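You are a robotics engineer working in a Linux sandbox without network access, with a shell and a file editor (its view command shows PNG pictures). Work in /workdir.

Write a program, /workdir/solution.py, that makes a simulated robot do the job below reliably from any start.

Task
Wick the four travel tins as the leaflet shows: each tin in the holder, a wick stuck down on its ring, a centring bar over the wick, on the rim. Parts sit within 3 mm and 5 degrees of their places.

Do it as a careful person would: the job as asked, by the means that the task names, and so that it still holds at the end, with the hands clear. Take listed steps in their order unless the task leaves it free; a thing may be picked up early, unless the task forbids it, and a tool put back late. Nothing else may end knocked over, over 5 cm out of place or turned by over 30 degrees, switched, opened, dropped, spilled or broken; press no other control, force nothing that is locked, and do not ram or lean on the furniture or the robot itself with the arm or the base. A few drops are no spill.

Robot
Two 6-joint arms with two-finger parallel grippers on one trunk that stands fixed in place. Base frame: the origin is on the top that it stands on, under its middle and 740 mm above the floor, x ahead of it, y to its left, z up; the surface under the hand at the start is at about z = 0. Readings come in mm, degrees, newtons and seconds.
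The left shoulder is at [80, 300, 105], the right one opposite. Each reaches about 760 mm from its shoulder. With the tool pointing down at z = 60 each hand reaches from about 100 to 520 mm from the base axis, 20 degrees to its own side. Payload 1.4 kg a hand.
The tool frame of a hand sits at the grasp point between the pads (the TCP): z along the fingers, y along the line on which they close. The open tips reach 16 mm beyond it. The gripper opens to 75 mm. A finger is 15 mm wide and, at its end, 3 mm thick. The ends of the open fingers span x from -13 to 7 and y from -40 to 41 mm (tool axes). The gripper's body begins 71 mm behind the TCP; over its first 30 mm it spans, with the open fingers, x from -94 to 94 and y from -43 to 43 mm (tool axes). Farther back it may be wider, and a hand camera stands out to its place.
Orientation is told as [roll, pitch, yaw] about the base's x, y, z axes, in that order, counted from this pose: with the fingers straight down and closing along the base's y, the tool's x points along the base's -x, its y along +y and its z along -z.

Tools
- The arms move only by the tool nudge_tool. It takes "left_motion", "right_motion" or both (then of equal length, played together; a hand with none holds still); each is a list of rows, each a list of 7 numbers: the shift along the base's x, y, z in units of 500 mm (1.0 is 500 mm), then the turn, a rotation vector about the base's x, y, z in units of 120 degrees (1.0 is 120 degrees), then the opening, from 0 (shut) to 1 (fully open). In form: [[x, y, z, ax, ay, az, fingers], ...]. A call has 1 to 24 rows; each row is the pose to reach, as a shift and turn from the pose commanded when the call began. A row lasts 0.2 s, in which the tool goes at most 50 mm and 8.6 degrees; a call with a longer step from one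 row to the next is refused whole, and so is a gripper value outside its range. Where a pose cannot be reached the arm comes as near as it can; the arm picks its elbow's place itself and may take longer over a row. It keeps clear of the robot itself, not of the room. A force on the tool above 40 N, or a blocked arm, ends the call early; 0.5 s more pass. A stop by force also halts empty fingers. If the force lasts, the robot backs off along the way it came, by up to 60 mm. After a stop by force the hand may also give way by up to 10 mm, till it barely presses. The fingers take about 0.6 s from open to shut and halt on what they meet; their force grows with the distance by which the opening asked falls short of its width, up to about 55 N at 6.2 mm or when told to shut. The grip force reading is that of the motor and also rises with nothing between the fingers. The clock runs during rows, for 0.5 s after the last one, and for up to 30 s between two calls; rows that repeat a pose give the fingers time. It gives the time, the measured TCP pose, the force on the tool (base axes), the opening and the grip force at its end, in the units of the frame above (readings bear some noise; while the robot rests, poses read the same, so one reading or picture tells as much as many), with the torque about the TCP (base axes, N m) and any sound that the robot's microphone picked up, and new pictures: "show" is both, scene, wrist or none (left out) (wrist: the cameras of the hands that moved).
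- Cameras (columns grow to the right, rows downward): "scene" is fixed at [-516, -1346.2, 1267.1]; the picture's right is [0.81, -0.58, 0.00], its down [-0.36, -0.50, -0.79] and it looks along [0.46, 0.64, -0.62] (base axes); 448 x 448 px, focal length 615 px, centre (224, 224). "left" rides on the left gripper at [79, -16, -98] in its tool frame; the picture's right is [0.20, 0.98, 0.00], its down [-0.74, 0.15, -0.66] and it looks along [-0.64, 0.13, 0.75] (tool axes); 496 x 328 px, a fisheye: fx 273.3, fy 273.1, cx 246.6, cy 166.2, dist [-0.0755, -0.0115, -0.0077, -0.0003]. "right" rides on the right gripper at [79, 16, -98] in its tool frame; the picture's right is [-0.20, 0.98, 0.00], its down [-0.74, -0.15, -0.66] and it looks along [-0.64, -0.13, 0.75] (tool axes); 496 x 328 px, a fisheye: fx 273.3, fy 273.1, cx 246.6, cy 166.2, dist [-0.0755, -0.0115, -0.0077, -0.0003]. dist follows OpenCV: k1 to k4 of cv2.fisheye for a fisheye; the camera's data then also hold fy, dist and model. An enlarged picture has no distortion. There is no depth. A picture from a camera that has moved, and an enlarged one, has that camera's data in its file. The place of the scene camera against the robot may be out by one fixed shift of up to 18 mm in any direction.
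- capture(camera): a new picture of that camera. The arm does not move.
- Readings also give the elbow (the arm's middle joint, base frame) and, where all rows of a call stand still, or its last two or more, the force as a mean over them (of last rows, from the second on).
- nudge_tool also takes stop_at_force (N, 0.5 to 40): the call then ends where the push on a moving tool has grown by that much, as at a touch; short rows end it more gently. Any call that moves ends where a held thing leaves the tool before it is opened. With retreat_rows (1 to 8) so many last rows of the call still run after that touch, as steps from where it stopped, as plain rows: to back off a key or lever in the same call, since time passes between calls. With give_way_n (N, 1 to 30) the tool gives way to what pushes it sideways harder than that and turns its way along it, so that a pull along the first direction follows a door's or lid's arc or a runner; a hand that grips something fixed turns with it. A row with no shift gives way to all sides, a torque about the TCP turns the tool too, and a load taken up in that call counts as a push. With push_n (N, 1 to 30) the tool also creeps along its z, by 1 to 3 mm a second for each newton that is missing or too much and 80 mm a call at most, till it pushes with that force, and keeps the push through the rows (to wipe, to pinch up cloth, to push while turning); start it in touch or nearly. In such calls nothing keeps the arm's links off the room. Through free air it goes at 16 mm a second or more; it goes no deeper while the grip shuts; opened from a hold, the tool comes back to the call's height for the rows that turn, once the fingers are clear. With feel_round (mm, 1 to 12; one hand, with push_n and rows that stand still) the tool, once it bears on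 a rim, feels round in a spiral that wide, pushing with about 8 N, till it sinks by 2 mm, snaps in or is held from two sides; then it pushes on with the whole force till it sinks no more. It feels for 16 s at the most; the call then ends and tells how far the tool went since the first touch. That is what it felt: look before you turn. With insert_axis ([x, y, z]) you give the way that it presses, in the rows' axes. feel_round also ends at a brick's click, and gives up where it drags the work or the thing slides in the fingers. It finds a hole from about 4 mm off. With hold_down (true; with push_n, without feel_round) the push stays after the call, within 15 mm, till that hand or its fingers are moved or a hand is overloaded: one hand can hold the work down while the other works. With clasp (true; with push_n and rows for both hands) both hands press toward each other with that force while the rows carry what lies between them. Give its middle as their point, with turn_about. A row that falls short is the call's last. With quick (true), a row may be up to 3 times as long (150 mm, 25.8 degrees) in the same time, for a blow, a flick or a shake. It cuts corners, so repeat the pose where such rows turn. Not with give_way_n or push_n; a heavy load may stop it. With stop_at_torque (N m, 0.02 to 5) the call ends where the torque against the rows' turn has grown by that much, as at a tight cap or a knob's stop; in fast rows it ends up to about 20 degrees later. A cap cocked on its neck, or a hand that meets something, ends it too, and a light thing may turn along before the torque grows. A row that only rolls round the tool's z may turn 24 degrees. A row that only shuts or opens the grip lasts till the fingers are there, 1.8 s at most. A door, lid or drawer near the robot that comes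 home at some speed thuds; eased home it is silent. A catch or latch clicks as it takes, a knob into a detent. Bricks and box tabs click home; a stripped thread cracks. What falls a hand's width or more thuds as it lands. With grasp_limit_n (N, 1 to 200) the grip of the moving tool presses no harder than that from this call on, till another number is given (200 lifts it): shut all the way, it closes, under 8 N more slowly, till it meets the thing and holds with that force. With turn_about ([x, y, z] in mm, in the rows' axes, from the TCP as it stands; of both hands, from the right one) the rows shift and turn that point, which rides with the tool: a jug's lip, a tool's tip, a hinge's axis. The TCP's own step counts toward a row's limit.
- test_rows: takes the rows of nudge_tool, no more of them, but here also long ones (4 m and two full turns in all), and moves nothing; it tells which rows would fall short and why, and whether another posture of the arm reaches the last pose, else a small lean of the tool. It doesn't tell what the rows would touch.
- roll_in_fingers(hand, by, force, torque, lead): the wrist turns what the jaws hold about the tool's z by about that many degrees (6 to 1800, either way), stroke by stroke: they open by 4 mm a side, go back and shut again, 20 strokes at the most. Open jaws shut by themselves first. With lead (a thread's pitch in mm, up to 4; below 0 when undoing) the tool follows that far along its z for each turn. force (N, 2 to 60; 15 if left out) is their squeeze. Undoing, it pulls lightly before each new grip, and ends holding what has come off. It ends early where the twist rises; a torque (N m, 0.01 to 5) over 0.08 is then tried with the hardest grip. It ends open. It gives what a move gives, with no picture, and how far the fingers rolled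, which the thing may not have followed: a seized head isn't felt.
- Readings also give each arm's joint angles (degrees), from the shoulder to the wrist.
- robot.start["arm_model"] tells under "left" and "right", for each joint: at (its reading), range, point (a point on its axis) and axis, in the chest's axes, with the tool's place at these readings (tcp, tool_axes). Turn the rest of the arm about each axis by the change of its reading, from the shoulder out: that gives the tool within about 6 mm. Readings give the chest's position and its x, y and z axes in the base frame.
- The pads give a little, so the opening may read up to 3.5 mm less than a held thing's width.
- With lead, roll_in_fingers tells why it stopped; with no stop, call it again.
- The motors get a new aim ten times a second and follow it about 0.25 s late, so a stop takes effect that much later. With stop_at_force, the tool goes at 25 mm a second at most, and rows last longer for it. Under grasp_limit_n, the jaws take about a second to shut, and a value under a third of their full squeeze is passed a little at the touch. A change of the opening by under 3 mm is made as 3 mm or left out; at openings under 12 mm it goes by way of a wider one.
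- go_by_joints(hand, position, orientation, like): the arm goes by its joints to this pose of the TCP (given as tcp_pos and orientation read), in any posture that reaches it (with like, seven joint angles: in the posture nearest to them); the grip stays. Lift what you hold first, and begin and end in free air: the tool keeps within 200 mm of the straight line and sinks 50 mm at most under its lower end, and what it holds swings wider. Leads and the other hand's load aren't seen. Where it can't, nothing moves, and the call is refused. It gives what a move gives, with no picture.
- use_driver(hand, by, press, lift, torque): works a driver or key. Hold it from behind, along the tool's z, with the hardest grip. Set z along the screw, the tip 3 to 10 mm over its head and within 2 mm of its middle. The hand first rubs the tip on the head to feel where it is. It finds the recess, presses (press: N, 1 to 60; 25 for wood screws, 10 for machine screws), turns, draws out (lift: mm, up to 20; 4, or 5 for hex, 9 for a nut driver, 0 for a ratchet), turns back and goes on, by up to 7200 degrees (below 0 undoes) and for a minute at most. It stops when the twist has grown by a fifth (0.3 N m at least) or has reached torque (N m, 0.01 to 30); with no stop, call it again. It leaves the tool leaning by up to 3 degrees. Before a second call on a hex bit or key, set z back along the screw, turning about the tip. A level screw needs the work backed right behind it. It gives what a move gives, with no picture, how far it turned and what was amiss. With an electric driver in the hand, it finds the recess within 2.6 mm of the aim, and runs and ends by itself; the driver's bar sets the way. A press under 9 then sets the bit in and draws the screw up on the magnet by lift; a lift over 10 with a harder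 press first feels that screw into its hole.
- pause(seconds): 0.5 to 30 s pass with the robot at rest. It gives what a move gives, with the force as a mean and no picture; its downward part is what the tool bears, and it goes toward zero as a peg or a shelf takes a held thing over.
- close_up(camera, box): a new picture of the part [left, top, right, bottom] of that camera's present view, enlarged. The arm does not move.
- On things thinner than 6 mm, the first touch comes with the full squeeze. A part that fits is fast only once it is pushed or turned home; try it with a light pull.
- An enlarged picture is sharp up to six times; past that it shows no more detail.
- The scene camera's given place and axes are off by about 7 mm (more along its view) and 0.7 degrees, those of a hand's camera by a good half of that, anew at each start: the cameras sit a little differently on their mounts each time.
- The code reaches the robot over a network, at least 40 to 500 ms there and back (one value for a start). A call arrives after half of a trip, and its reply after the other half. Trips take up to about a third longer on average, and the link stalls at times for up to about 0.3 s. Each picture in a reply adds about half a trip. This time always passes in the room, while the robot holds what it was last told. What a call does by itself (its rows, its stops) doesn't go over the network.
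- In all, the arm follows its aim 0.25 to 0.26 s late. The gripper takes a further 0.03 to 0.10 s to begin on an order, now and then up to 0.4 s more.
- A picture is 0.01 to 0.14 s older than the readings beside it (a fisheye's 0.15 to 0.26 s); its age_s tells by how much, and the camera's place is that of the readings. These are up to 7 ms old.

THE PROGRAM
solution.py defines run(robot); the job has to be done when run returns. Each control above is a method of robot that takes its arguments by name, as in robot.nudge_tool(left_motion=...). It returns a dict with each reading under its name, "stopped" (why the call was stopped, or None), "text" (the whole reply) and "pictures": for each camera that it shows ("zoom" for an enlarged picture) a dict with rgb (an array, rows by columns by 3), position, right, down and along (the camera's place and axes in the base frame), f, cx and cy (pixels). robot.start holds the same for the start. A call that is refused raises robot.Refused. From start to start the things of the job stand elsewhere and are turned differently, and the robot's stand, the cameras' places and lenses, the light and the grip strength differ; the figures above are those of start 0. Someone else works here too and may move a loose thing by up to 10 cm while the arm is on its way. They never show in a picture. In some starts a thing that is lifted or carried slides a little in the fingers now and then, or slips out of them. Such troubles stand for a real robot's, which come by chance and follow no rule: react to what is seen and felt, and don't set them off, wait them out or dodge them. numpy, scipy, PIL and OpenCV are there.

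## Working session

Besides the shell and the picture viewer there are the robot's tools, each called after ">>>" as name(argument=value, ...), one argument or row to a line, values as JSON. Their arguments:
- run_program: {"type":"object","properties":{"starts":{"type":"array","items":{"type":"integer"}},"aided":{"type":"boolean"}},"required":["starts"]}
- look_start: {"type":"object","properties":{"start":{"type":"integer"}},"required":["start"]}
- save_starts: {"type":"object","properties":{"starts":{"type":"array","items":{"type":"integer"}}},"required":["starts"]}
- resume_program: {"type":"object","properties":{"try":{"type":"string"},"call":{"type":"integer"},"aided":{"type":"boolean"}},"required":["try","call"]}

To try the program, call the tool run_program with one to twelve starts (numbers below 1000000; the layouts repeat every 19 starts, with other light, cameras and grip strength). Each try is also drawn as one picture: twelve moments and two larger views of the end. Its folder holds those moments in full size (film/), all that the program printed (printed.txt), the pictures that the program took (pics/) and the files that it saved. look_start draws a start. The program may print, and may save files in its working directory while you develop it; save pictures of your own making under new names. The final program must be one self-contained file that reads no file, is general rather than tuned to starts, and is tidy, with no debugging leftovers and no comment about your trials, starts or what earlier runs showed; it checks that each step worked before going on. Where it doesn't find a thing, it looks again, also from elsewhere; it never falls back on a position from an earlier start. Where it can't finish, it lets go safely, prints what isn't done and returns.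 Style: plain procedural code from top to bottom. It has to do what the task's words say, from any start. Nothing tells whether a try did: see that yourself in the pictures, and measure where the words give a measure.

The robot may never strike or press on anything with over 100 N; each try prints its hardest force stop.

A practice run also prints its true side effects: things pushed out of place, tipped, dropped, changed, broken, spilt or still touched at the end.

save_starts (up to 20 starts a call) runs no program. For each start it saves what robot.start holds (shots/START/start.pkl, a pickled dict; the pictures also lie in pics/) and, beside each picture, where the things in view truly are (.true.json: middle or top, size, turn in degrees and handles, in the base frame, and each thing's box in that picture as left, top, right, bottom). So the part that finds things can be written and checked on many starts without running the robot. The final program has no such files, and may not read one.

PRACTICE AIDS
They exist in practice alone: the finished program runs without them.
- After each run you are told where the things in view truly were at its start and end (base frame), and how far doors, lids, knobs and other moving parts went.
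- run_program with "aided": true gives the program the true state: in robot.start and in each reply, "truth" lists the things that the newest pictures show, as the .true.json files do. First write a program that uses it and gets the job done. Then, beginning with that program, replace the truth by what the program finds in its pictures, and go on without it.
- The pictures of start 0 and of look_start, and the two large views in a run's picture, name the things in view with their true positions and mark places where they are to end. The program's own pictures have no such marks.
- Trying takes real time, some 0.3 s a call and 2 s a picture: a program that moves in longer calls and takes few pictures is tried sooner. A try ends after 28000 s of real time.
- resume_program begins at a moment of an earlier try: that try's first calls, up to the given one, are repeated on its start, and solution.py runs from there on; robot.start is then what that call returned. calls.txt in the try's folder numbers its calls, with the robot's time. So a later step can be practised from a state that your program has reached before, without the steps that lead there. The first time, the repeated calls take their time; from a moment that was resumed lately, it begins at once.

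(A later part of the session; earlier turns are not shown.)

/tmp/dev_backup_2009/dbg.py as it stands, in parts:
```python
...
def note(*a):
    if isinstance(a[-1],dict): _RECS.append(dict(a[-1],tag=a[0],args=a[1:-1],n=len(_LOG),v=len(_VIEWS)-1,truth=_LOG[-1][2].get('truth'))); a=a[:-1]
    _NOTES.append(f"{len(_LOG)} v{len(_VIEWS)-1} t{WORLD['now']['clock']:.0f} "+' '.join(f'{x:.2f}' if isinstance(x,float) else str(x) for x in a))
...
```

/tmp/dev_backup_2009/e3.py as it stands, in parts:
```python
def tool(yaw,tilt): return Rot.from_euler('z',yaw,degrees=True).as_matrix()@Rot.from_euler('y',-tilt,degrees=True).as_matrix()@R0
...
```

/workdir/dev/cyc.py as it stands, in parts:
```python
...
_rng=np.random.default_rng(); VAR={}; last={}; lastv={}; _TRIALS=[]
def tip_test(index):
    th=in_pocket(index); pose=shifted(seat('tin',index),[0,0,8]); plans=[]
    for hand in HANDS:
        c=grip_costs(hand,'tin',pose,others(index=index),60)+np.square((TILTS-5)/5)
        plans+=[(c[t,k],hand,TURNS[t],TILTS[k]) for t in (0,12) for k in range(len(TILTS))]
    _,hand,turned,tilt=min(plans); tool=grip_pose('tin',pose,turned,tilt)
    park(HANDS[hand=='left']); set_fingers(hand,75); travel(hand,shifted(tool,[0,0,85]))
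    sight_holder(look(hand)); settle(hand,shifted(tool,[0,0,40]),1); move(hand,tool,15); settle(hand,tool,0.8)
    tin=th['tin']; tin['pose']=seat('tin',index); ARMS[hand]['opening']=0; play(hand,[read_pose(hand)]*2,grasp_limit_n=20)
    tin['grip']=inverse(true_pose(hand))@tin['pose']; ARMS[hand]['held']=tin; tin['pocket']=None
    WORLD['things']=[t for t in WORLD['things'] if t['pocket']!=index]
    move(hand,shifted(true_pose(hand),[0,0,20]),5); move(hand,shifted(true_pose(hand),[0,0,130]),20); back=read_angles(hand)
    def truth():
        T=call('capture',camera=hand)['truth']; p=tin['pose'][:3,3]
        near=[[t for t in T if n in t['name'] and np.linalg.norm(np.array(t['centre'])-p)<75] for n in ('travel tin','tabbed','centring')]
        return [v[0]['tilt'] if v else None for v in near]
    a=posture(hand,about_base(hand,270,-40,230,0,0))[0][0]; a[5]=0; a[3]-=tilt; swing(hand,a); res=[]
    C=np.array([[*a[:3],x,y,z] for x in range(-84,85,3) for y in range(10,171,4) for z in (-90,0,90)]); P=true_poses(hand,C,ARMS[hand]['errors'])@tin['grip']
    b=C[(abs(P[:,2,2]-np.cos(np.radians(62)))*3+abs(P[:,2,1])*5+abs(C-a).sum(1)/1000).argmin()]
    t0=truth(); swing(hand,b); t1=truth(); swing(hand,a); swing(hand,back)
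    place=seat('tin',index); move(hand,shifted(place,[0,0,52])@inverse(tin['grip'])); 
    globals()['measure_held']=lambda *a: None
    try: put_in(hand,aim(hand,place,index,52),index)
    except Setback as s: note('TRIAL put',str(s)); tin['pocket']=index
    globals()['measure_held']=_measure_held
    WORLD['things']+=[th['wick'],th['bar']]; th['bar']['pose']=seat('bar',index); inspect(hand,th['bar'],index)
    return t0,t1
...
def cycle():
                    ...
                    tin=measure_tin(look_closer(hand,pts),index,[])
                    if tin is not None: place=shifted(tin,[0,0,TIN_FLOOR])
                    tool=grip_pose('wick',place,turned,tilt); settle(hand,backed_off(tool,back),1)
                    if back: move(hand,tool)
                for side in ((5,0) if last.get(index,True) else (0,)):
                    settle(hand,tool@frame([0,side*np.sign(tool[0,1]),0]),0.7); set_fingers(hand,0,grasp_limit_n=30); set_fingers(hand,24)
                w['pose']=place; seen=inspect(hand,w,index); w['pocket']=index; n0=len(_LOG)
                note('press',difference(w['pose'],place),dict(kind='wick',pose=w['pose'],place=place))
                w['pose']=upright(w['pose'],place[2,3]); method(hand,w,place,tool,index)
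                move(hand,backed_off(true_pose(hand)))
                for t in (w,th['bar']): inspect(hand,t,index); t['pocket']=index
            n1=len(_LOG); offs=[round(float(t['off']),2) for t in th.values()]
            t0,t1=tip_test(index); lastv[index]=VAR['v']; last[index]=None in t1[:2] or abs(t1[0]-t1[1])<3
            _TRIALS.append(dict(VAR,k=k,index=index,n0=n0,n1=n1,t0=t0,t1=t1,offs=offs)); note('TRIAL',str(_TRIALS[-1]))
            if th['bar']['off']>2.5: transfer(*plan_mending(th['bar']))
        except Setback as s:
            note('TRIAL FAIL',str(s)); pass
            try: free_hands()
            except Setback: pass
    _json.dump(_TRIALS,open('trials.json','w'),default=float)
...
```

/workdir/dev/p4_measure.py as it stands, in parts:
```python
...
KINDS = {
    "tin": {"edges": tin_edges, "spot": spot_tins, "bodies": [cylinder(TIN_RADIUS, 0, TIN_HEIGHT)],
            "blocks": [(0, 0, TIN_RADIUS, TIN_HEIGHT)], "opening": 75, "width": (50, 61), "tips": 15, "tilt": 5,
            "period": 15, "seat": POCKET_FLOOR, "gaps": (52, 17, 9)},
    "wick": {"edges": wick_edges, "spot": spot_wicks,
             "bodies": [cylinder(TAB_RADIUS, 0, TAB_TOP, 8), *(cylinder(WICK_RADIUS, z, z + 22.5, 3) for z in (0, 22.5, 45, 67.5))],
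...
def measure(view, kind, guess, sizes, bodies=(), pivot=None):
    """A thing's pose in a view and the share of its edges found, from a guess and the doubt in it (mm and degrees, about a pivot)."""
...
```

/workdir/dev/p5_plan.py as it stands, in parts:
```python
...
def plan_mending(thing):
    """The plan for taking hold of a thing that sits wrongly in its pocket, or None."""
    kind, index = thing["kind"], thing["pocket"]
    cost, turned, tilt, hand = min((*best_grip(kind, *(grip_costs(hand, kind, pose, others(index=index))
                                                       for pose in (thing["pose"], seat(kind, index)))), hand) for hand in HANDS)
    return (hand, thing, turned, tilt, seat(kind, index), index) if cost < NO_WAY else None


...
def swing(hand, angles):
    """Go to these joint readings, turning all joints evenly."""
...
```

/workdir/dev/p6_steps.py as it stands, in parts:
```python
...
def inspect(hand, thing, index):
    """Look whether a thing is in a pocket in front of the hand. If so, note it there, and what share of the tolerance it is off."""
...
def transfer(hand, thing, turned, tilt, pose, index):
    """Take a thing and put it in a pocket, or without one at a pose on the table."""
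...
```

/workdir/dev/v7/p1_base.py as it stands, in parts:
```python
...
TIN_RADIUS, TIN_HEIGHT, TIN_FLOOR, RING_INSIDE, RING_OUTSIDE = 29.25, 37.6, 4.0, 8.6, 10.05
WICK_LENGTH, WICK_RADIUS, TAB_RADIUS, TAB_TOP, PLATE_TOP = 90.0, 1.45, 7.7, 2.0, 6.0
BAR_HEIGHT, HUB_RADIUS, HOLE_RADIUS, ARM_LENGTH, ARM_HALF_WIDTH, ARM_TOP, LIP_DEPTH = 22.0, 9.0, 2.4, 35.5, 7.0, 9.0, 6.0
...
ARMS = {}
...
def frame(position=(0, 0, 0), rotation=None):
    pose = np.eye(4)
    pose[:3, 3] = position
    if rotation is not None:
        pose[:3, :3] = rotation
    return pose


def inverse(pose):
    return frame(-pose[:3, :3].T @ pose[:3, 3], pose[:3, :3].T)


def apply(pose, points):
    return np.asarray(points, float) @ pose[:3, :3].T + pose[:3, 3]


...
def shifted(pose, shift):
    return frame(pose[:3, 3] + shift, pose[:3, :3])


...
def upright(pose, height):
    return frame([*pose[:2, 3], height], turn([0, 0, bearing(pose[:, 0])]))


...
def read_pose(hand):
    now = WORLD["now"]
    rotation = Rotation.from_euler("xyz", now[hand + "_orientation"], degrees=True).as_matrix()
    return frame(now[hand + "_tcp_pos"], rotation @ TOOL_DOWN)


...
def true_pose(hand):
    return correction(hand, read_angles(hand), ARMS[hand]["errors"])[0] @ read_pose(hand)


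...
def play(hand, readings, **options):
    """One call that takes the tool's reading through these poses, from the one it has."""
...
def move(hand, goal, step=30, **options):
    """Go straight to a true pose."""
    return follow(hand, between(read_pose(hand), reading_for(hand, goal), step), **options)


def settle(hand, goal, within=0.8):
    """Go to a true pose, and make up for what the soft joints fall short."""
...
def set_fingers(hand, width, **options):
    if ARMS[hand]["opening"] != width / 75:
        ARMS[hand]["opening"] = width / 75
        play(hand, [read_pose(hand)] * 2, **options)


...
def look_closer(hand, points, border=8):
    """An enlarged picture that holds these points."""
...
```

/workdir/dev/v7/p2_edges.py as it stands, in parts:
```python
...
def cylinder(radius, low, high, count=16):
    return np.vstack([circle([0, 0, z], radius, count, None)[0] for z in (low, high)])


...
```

```bash
cd /workdir/dev; cat var2.py; cat p4_measure.py; sed -n 1,80p p5_plan.py; cat build_cyc.sh dbg.py
```

```text
NTRIALS=60
def choose(k): return dict(v='ABCDEF'[(k+k//12)%6])
_stick_down=stick_down
def stick_down(hand):
    v=VAR.get('v','A')
    def go(dz,n=3,**k): return play(hand,[shifted(read_pose(hand),[0,0,dz])]*n,**k)[hand+'_wrist_force'][2]
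    if v in 'ADE': _stick_down(hand)
    if v=='B':
        for _ in range(6):
            if go(-1.2)>2.5: break
    if v=='C':
        go(0,5,grasp_limit_n=4); play(hand,[shifted(read_pose(hand),[0,0,-z]) for z in (1.5,3,4.5,6,6)])
    if v=='D':
        play(hand,[read_pose(hand)]*8,grasp_limit_n=3)
    if v=='E':
        ARMS[hand]['opening']=24/75; h=ARMS[hand]['held']; ARMS[hand]['held']=None
        play(hand,[shifted(read_pose(hand),[0,0,-z]) for z in (3,5,5)]); ARMS[hand]['held']=h
    if v=='F':
        for _ in range(8):
            if go(-2.5)>18: break
    return True


# ---------------------------------------------------------------- measuring things closely

def tin_edges(eye):
    """The edges of a tin that an eye at this place of the tin's frame sees."""
    rim = circle([0, 0, TIN_HEIGHT], TIN_RADIUS, 96, RIM_EDGE)
    far = unit(rim[0][:, :2]) @ unit(eye[:2]) < -0.7
    edges = [only(rim, ~far), (*only(rim, far)[:2], ANY_EDGE)]
    for ring in (circle([0, 0, TIN_FLOOR], RING_OUTSIDE, 32, DARK_EDGE), circle([0, 0, TIN_FLOOR], RING_INSIDE, 32, LIGHT_EDGE)):
        edges.append(only(ring, np.hypot(*seen_at(eye, ring[0], TIN_HEIGHT).T[:2]) < TIN_RADIUS - 2))
    return edges


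def flank_edges(eye, radius, low, high, count, look_as):
    """The two sides of an upright rod."""
    side = radius * unit(np.cross([0, 0, 1], eye))
    return [line(side + [0, 0, low], side + [0, 0, high], count, look_as), line([0, 0, high] - side, [0, 0, low] - side, count, look_as)]


def tip_edge(eye):
    """The rounded end of a wick."""
    centre = np.array([0, 0, WICK_LENGTH - WICK_RADIUS])
    side = unit(np.cross([0, 0, 1], eye - centre))
    up = np.cross(unit(eye - centre), side)
    angle = np.linspace(-0.8, 0.8, 7)[:, None]
    return centre + WICK_RADIUS * (up * np.cos(angle) + side * np.sin(angle)), side * np.cos(angle) - up * np.sin(angle), ANY_EDGE


def wick_edges(eye):
    tab = circle([0, 0, TAB_TOP], TAB_RADIUS, 64, ANY_EDGE)
    facing = unit(tab[0][:, :2]) @ unit(eye[:2])
    return [only(tab, (facing < 0.5) & (facing > -0.95)), tip_edge(eye), *flank_edges(eye, WICK_RADIUS, 10, WICK_LENGTH - 4, 24, ANY_EDGE)]


def seen_at(eye, points, height):
    """Where the lines of sight through these points pass a height."""
    return points + (eye - points) * (height - points[:, 2:]) / (eye[2] - points[:, 2:])


def bar_edges(eye):
    """The outline of a bar, and the top of its hub."""
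    top = circle([0, 0, BAR_HEIGHT], HUB_RADIUS, 40, ANY_EDGE)
    far = top[0][:, :2] @ eye[:2] < HUB_RADIUS ** 2
    edges = [only(top, ~far & (np.arange(40) % 2 == 0)), circle([0, 0, BAR_HEIGHT], HOLE_RADIUS, 10, DARK_EDGE)]
    for edge in [(*only(top, far)[:2], ORANGE_EDGE), *flank_edges(eye, HUB_RADIUS, ARM_TOP, BAR_HEIGHT, 6, ORANGE_EDGE)]:
        edges.append(only(edge, abs(seen_at(eye, edge[0], ARM_TOP - 1)[:, 1]) > ARM_HALF_WIDTH + 2))
    for points, tangents, look_as in rectangle(ARM_LENGTH, ARM_HALF_WIDTH, ARM_TOP, 1.6, ORANGE_EDGE):
        facing = (eye - points[0]) @ np.cross(tangents[0], [0, 0, 1])
        if facing > 0 and abs(tangents[0, 1]) > 0.5:
            points[:, 2] = 0
        elif facing > 10:
            look_as = WOOD_EDGE
        hub = np.min([np.hypot(*seen_at(eye, points, height).T[:2]) for height in np.linspace(ARM_TOP, BAR_HEIGHT, 6)], 0)
        edges.append(only((points, tangents, look_as), hub > HUB_RADIUS + 2))
    return edges


def box(half_x, half_y, low, high):
    return np.array([(a * half_x, b * half_y, z) for a in (-1, 0, 1) for b in (-1, 1) for z in (low, high)])


# For each kind of thing: its edges and convex bodies; the blocks that it fills (half length, half width, rounding, height);
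# the opening to take it with and the widths read on it; the height of the fingertips on it and the tool's best tilt;
# the turn that leaves it the same; its height in a pocket; and the gaps over that place to arrive at, to aim from and to be in by.
KINDS = {
    "tin": {"edges": tin_edges, "spot": spot_tins, "bodies": [cylinder(TIN_RADIUS, 0, TIN_HEIGHT)],
            "blocks": [(0, 0, TIN_RADIUS, TIN_HEIGHT)], "opening": 75, "width": (50, 61), "tips": 15, "tilt": 5,
            "period": 15, "seat": POCKET_FLOOR, "gaps": (52, 17, 9)},
    "wick": {"edges": wick_edges, "spot": spot_wicks,
             "bodies": [cylinder(TAB_RADIUS, 0, TAB_TOP, 8), *(cylinder(WICK_RADIUS, z, z + 22.5, 3) for z in (0, 22.5, 45, 67.5))],
             "blocks": [(0, 0, 3, WICK_LENGTH)], "opening": 24, "width": (0.6, 4), "tips": 53, "tilt": 11,
             "period": 15, "seat": POCKET_FLOOR + TIN_FLOOR, "gaps": (55, 8, 0)},
    "bar": {"edges": bar_edges, "spot": spot_bars,
            "bodies": [box(ARM_LENGTH, ARM_HALF_WIDTH, 0, ARM_TOP), cylinder(HUB_RADIUS, 0, BAR_HEIGHT, 8)],
            "blocks": [(ARM_LENGTH, ARM_HALF_WIDTH, 0, ARM_TOP), (0, 0, HUB_RADIUS, BAR_HEIGHT)], "opening": 36, "width": (14.5, 20),
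            "tips": 4.5, "tilt": 5, "period": 180, "seat": POCKET_FLOOR + TIN_HEIGHT - LIP_DEPTH, "gaps": (72, 13, 5)},
}


def bodies_of(thing):
    return [apply(thing["pose"], body) for body in KINDS[thing["kind"]]["bodies"]]


def in_pocket(index):
    """The things that have been put in a pocket, by their kind."""
    return {thing["kind"]: thing for thing in WORLD["things"] if thing["pocket"] == index}


def bar_over(kind, pose):
    """The bar, if any, that lies on the rim over a tin or wick at this pose, as a list."""
    return [thing for thing in WORLD["things"] if thing["kind"] == "bar" != kind and thing["pocket"] is not None
            and np.linalg.norm((thing["pose"] - pose)[:2, 3]) < 20]


def measure(view, kind, guess, sizes, bodies=(), pivot=None):
    """A thing's pose in a view and the share of its edges found, from a guess and the doubt in it (mm and degrees, about a pivot)."""
    pivot = frame(guess[:3, 3]) if pivot is None else pivot
    to_pivot, from_pivot = inverse(view["camera"]) @ pivot, inverse(pivot) @ guess

    def placing(change):
        return to_pivot @ frame(change[:3], turn(change[3:])) @ from_pivot

    def edges_at(change):
        return KINDS[kind]["edges"](inverse(placing(change))[:3, 3])

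    hidden = hand_mask(view) | outline_mask(view, sum(map(bodies_of, bar_over(kind, guess)), list(bodies)))
    scale = view["f"] / np.linalg.norm(placing(np.zeros(6))[:3, 3])
    starts = np.random.default_rng(0).normal(size=(int(60 * sizes[0] ** 2), 6)) * sizes
    rough = rough_fits(view, edges_at(np.zeros(6)), np.array([placing(start) for start in starts]), 1.2 * scale)
    reaches = [max(3, round(scale * reach)) for reach in (2.5, 1.6, 1, 0.7, 0.5, 0.5)]
    fits = [fit_shape(view, edges_at(start), placing, np.diag(np.square(sizes)), reaches, hidden, start)
            for start in [np.zeros(6), *starts[np.argsort(-rough)[:4]]]]
    change, _, agree, share = max(fits, key=lambda fit: fit[2])
    return view["camera"] @ placing(change), share if agree >= 25 else 0


def is_threaded(view, pose):
    """Whether a pale wick shows in front of the hub of a bar at this pose."""
    red, light, _ = colours_at(against_table(view), project(view, apply(pose, cylinder(1.2, BAR_HEIGHT + 4, BAR_HEIGHT + 8)))).T
    return np.mean(red - light < 0.55) > 0.2


# ---------------------------------------------------------------- planning

TURNS, TILTS = np.arange(0, 360, 15), np.array([-20, -10, 0, 6, 11, 17, 23, 29, 35])
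LEANS = np.array([frame(rotation=turn([side, 0, 0])) @ tool_pose([0, 0, 0], 0, tilt)
                  for side in (-55, -40, -25, -12, 0, 12, 25, 40, 55) for tilt in range(-60, 61, 5)])
NO_WAY, DETOUR = 1000.0, 60.0


def hand_balls(hand, opening):
    """Balls (x, y, z, radius) in the tool's frame that the hand fills."""
    finger = [(2, 2, 13, 3), (-1, 3, 3, 6), (-5, 6, -10, 10), (-11, 10, -28, 17), (-18, 14, -48, 23), (-25, 15, -62, 27)]
    balls = [(x, side * (opening / 2 + y), z, radius) for x, y, z, radius in finger for side in (-1, 1)]
    balls += [(x, side * 18, -92, 31) for x in (-20, -65) for side in (-1, 1)]
    return np.array(balls + [(-44, 0, -135, 40), (-44, 0, -175, 45), (35, 0, -105, 25), (*ARMS[hand]["mount"][:2, 3], -105, 30)])


def leaning_balls(hand, opening):
    """The hand's balls with the room that it needs over the table when it leans far."""
    back = [(-88, side * 26, -58, 16) for side in (-1, 1)]
    return np.vstack([hand_balls(hand, opening), back]) * [1, 1, 1, 1.25]


def blocks_of(things):
    """What stands on the table, as rows of x, y, yaw, half length, half width, rounding and top."""
    placed = [(WORLD["holder"], (45, 195, 0, HOLDER_TOP)), (WORLD["plate"], (100, 30, 0, PLATE_TOP))]
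    placed += [(thing["pose"], block) for thing in things if not thing["fallen"] for block in KINDS[thing["kind"]]["blocks"]]
    blocks = [(*pose[:2, 3], bearing(pose[:, 0]), *block[:3], pose[2, 3] + block[3]) for pose, block in placed]
    for body in (body for thing in things if thing["fallen"] for body in bodies_of(thing)):
        middle, (length, width), yaw = cv2.minAreaRect(body[:, :2].astype(np.float32))
        blocks.append((*middle, yaw, length / 2, width / 2, 0, body[:, 2].max()))
    return blocks


def distances(points, blocks):
    """From each point to each block."""
    x, y, yaw, length, width, rounding, top = np.array(blocks).T
    east, north = points[..., :1] - x, points[..., 1:2] - y
    along = abs(east * np.cos(np.radians(yaw)) + north * np.sin(np.radians(yaw))) - length
    across = abs(north * np.cos(np.radians(yaw)) - east * np.sin(np.radians(yaw))) - width
    beside = np.hypot(np.maximum(along, 0), np.maximum(across, 0)) - rounding
    above = points[..., 2:] - top
    return np.hypot(np.maximum(beside, 0), np.maximum(above, 0)) + np.minimum(np.maximum(beside, above), 0)


def map_clutter(views):
    """Note how far each place lies from what is neither bare table nor a part of the job."""
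    grid, shares = top_view(views, 0, cell=5)
    known = distances(grid, blocks_of(WORLD["things"])).min(-1) < 14
    other = (shares[..., SEEN] - shares[..., GREEN] > 0.6) & ~known
    other = cv2.morphologyEx(other.astype(np.uint8), cv2.MORPH_OPEN, np.ones((11, 11), np.uint8)) > 0
    WORLD["clutter"] = 5 * (distance_transform_edt(~other) - distance_transform_edt(other))
    WORLD["seen"] = shares[..., SEEN]


def from_map(name, points):
    cells = (points[..., :2] - TABLE_MIDDLE + TABLE_HALF) / 5
    return map_coordinates(WORLD[name], np.moveaxis(cells, -1, 0), order=1, mode="nearest")


def crowding(hand, poses, balls, things):
    """For each tool pose a cost for coming near to anything, and the least clearance."""
    points = balls[:, :3] @ poses[:, :3, :3].transpose(0, 2, 1) + poses[:, None, :3, 3]
    other = HANDS[hand == "left"]
    robot = [(*base_of(hand)[:2], 0, 0, 0, 53, 135), (*base_of(other)[:2], 0, 0, 0, 65, 450),
             (*(base_of(hand) + base_of(other))[:2] / 2 - [60, 0], 0, 0, 0, 50, 600)]
    clear = (distances(points, blocks_of(things) + robot) - balls[:, 3:]).min(1)
    beside = from_map("clutter", points) - balls[:, 3]
    clear = np.c_[clear, (beside + points[..., 2] / 2.7).min(1) - 3]
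    cost = np.square(np.maximum(0, 20 - clear)).sum(1) / 8 + np.maximum(0, 25 - beside.min(1)) / 6
    return cost, clear.min(1)


def bottom(poses, balls):
    """For each tool pose, the height of the lowest point of these balls."""
    return (poses[:, 2, :3] @ balls[:, :3].T + poses[:, 2, 3:] - balls[:, 3]).min(1)


def pose_costs(hand, tools, shifts, opening, things):
cd /workdir/dev; cat p[0-9]_*.py dbg.py cyc.py $1 > ../solution.py; python3 -c "import ast;ast.parse(open('../solution.py').read())"


import pickle as _pk, traceback as _tb, time as _time
np.set_printoptions(suppress=True,linewidth=200,precision=1)
_LOG=[]; _NOTES=[]; _VIEWS=[]
_call=call
def call(name, **a):
    r=_call(name, **a)
    _LOG.append((name,a,{k:v for k,v in r.items() if k not in('pictures','arm_model')}))
    if r.get('stopped') and 'stop_at_force' not in a: note('STOPPED',r['stopped'])
    extra=[l for l in r['text'].split('\n') if not l.startswith(('left_','right_','chest','clock','stop')) and 'joints allow' not in l and l.strip()]
    if extra and name=='nudge_tool': note('TEXT',extra)
    return r
_RECS=[]
def note(*a):
    if isinstance(a[-1],dict): _RECS.append(dict(a[-1],tag=a[0],args=a[1:-1],n=len(_LOG),v=len(_VIEWS)-1,truth=_LOG[-1][2].get('truth'))); a=a[:-1]
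    _NOTES.append(f"{len(_LOG)} v{len(_VIEWS)-1} t{WORLD['now']['clock']:.0f} "+' '.join(f'{x:.2f}' if isinstance(x,float) else str(x) for x in a))
_as_view=as_view
def as_view(hand,picture):
    v=_as_view(hand,picture); v['n']=len(_LOG)
    d={k:x for k,x in v.items() if k!='image'}; d['mount']=ARMS[hand]['mount'].copy(); d['errors']=ARMS[hand]['errors'].copy(); d['things']=[dict(t) for t in WORLD['things']]
    d['rgb']=cv2.imencode('.png',v['rgb'])[1]
    _VIEWS.append(d)
    return v
_print=print
def print(*a): note('PRINT',*a); _print(len(_LOG),*a)
_run=run
def run(robot):
    t0=_time.process_time()
    try: _run(robot)
    except Exception: print(_tb.format_exc()[-700:])
    finally:
        _print('clock',WORLD['now']['clock'],'calls',len(_LOG),'views',len(_VIEWS),'cpu',round(_time.process_time()-t0))
        open('notes.txt','w').write('\n'.join(_NOTES)+'\n')
        _pk.dump(dict(log=_LOG,recs=_RECS,views=_VIEWS,arms={h:{k:v for k,v in a.items() if k!='views'} for h,a in ARMS.items()},world={k:v for k,v in WORLD.items() if k not in('robot','now')}),open('log.pkl','wb'))
```

```bash
cd /workdir/dev; cat show.py; grep -n "held" ../runs/049_start173/notes.txt | sed -n 9,16p; grep -n "sits" ../runs/049_start173/notes.txt | tail -5; sed -n '/^def look(/,/^def /p;/^def look_closer/,/^def [a-k]/p;/^def hand_mask/,/^def /p' p1_base.py p2_edges.py | head -90
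```

```text
from off import *
def setup(run):
    m=load(); D=views('/workdir/runs/'+run); init(m,int(run.split('start')[1])); m.WORLD.update(D['world'])
    for h in m.HANDS: m.ARMS[h].update(D['arms'][h]); m.ARMS[h]['held']=None
    return m,D
def use(m,v): m.ARMS[v['hand']]['mount']=v['mount']; m.ARMS[v['hand']]['errors']=v['errors']; m.WORLD['things']=[dict({'fallen':False},**t) for t in v['things']]
def edges(m,v,kind,p): return m.apply(p,np.vstack([e[0] for e in m.KINDS[kind]['edges'](m.apply(m.inverse(p),v['camera'][:3,3]))]))
if __name__=='__main__':
    ims=[]; cols=3
    for a in sys.argv[1:]:
        if 'start' in a: m,D=setup(a); continue
        if a[0]=='c': cols=int(a[1:]); continue
        v=D['views'][int(a.rstrip('r'))]; use(m,v); sc=400/v['rgb'].shape[1]; im=cv2.resize(v['rgb'][:,:,::-1],None,fx=sc,fy=sc,interpolation=cv2.INTER_AREA)
        if a[-1]!='r':
            for t in v['things']: dots(m,v,edges(m,v,t['kind'],t['pose'])[::2],im,sc)
        cv2.putText(im,a,(3,14),0,0.5,(0,255,255),1); ims.append(im)
    mont(ims,cols)
67:186 v60 t235 held 0.93 [-1.5 -0.4  0.6  0.1 -0.5 -0.7]
70:189 v61 t239 held 0.90 [-0.1 -0.1  0.3  0.1 -0.1 -0.2]
83:209 v65 t258 held 0.93 [ 0.3 -0.4  0.8  0.1 -0.  -0.7]
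96:231 v69 t284 held 1.00 [-0.7 -0.4  0.8  0.1 -0.3 -0.4]
99:233 v70 t286 held 0.93 [-0.4 -0.1  0.9  0.  -0.2  0.2]
113:256 v74 t312 held 0.95 [-0.1 -0.3  1.2  0.1 -0.1 -0.2]
116:258 v75 t315 held 0.97 [-0.4 -0.1  1.   0.  -0.2 -0.4]
132:282 v80 t340 held 0.90 [-0.2 -0.6 -0.3  0.1 -0.2 -0.3]
873:1910 v445 t2294 sits 0.65 [-0.1  0.3  0. ] 2.85 0
876:1915 v446 t2302 sits 0.87 [ 0.6 -1.  -0. ] 0.58 0
878:1916 v447 t2302 sits 0.96 [ 0.2 -1.5  0.1] 1.51 3.30
889:1946 v454 t2337 sits 0.66 [ 0.   0.5 -0.6] 0.80 0
891:1947 v455 t2337 sits 0.92 [-1.1 -1.6 -0.2] 0.54 3.92
def look(hand):
    return as_view(hand, call("capture", camera=hand)["pictures"][hand])


def look_closer(hand, points, border=8):
def look_closer(hand, points, border=8):
    """An enlarged picture that holds these points."""
    lens = WORLD["robot"].start["pictures"][hand]
    size = np.array(lens["rgb"].shape[1::-1])
    places = pixels(lens, apply(inverse(true_pose(hand) @ ARMS[hand]["mount"]), points))
    half = np.clip(np.ptp(places, axis=0).max() / 2 + border, 42, size[1] / 2 - 1)
    middle = np.clip((places.min(0) + places.max(0)) / 2, half, size - half)
    corners = [int(value) for value in np.r_[middle - half, middle + half]]
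    return as_view(hand, call("close_up", camera=hand, box=corners)["pictures"]["zoom"])


# ---------------------------------------------------------------- fitting shapes to edges

# How an edge shows: colour weights, and whether it is a step down outwards or any step.
WOOD_EDGE = (0.8, 0.2, 0.0, "down")
HOLE_EDGE = (-0.8, -0.2, 0.0, "down")
RIM_EDGE = (0.0, 0.2, 0.8, "down")
LIGHT_EDGE = (0.33, 0.33, 0.33, "down")
DARK_EDGE = (-0.33, -0.33, -0.33, "down")
ORANGE_EDGE = (0.7, -0.9, 0.0, "down")
ANY_EDGE = (1.0, 1.0, 1.0, "any")


def circle(centre, radius, count, look_as):
def hand_mask(view):
    """Where the hand's own fingers and body, or the lens's rim, hide the room."""
    hand = view["hand"]
    tool = view["camera"] @ inverse(ARMS[hand]["mount"])
    half = view["opening"] / 2
    sections = [(16, -3, 6.5, 3), (-4, -13, 7.5, 8), (-30, -30, 9, 21), (-52, -45, 10, 32), (-71, -58, 10, 32)]
    bodies = []
    for side in (-1, 1):
        rings = [[(x, side * (half + y), z) for x in (back, front) for y in (0, thick)] for z, back, front, thick in sections]
        bodies += [apply(tool, a + b) for a, b in zip(rings, rings[1:])]
    bodies += [apply(tool, [(x, y, z) for x in (-60, 15) for y in (edge, edge + 20) for z in (-69, -95)]) for edge in range(-60, 60, 20)]
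    mask = outline_mask(view, bodies, int(round(view["f"] / 130)))
    if view.get("model") == "fisheye":
        rows, columns = np.indices(mask.shape)
        mask |= np.hypot(columns - view["cx"], rows - view["cy"]) > 246
    return mask


def joined(edges):
```

```bash
cd /workdir/dev; export OMP_NUM_THREADS=1 OPENBLAS_NUM_THREADS=1; python3 show.py 049_start173 69r 70r 444r 445r 446r 447r
```

```text
(no output)
```

View /workdir/pics/z.png

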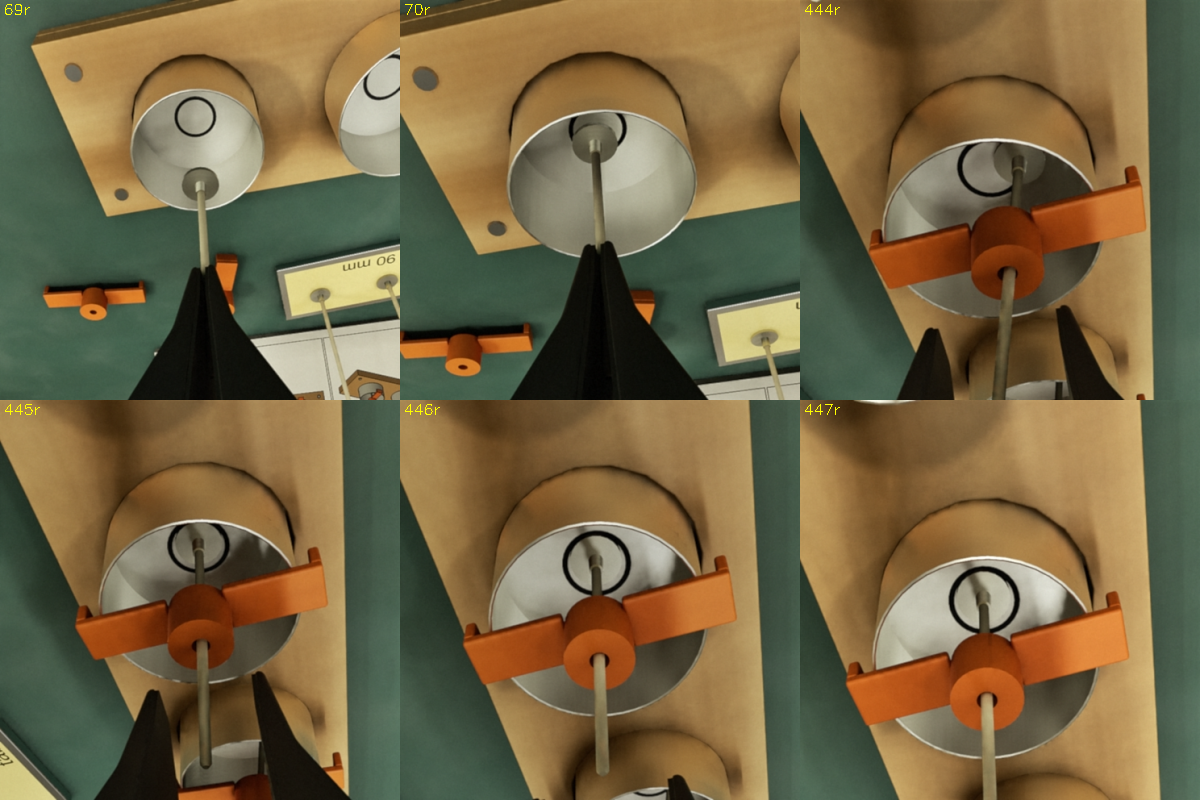

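```bash
cd /workdir/dev; export OMP_NUM_THREADS=1 OPENBLAS_NUM_THREADS=1; mkdir -p v8pre; cp p[0-9]_*.py cyc.py v8pre/
python3 - <<'E'
s=open('cyc.py').read()
s=s.replace("""    t0=truth(); swing(hand,b); t1=truth();""","""    b0=C[(abs(P[:,2,2]-np.cos(np.radians(28)))*6+abs(P[:,2,1])*5+abs(C-a).sum(1)/1000+abs(C-(a+b)/2).sum(1)/500).argmin()]
    def seen():
        T=true_pose(hand)@tin['grip']; view=look_closer(hand,apply(T,cylinder(12,0,96)))
        pose,share=measure(view,'wick',T@frame([0,0,TIN_FLOOR]),(2,2,0.5,2,2,0.1),[apply(T@frame([0,0,TIN_HEIGHT-LIP_DEPTH]),q) for q in KINDS['bar']['bodies']])
        return [*apply(inverse(true_pose(hand))@pose,[0,0,90]).round(1).tolist(),round(float(share),2),len(_VIEWS)-1]
    t0=truth(); VAR['s0']=seen(); swing(hand,b0); VAR['tm']=truth(); VAR['s1']=seen(); swing(hand,b); t1=truth();""")
s=s.replace("""            if th['bar']['off']>2.5: transfer(*plan_mending(th['bar']))
        except Setback as s:
            note('TRIAL FAIL',str(s)); pass""","""            _json.dump(_TRIALS,open('trials.json','w'),default=float); th['bar']['pocket']=index
            if th['bar']['off']>2.5: transfer(*plan_mending(th['bar']))
        except Exception as s:
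            note('TRIAL FAIL',repr(s)); globals()['measure_held']=_measure_held""")
s=s.replace("w['pose']=upright(w['pose'],place[2,3]); method","w['seen']=w['pose']; w['pose']=upright(w['pose'],place[2,3]); method")
open('cyc.py','w').write(s)
E
cat > var7.py <<'E'
NTRIALS=20
_o=int(_rng.integers(3))
def choose(k): return dict(v='KUK'[(k+_o)%3])
def method(hand,w,place,tool,index):
    v=VAR['v']
    def ramp(depth,n,**k): return play(hand,[shifted(read_pose(hand),[0,0,-z]) for z in np.linspace(0,depth,n+1)[1:]],**k)[hand+'_wrist_force'][2]
    if v=='K':
        move(hand,shifted(tool,[0,0,36])); set_fingers(hand,0,grasp_limit_n=30)
        for gap in (8,3):
            inspect(hand,w,index); w['pocket']=index; top=apply(w['pose'],[0,0,WICK_LENGTH]); note('top',dict(kind='wick',pose=w['pose'],place=place,tool=true_pose(hand)))
            goal=frame(top+[0,0,3],tool[:3,:3])@frame([-2,0,-15.5]); settle(hand,goal,0.6)
        F=[]
        for _ in range(5):
            F.append(round(float(play(hand,[shifted(read_pose(hand),[0,0,-z]) for z in (1,2,3,3)])[hand+'_wrist_force'][2]),1))
            if F[-1]>7: break
        VAR['F']=F; VAR['tip']=(apply(true_pose(hand),[2,0,15.5])-top).round(1).tolist(); VAR['view']=len(_VIEWS); look_closer(hand,apply(w['pose'],cylinder(10,0,100)))
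        ramp(-10,4)
    if v=='U':
        settle(hand,shifted(tool,[0,0,17]),0.7); ARMS[hand]['opening']=0; play(hand,[read_pose(hand)]*3,grasp_limit_n=8); VAR['F']=[float(ramp(6,8))]
        if VAR['F'][0]<7: VAR['F'].append(float(ramp(4,5)))
        set_fingers(hand,24)
E
sh build_cyc.sh var7.py
```

```text
(no output)
```

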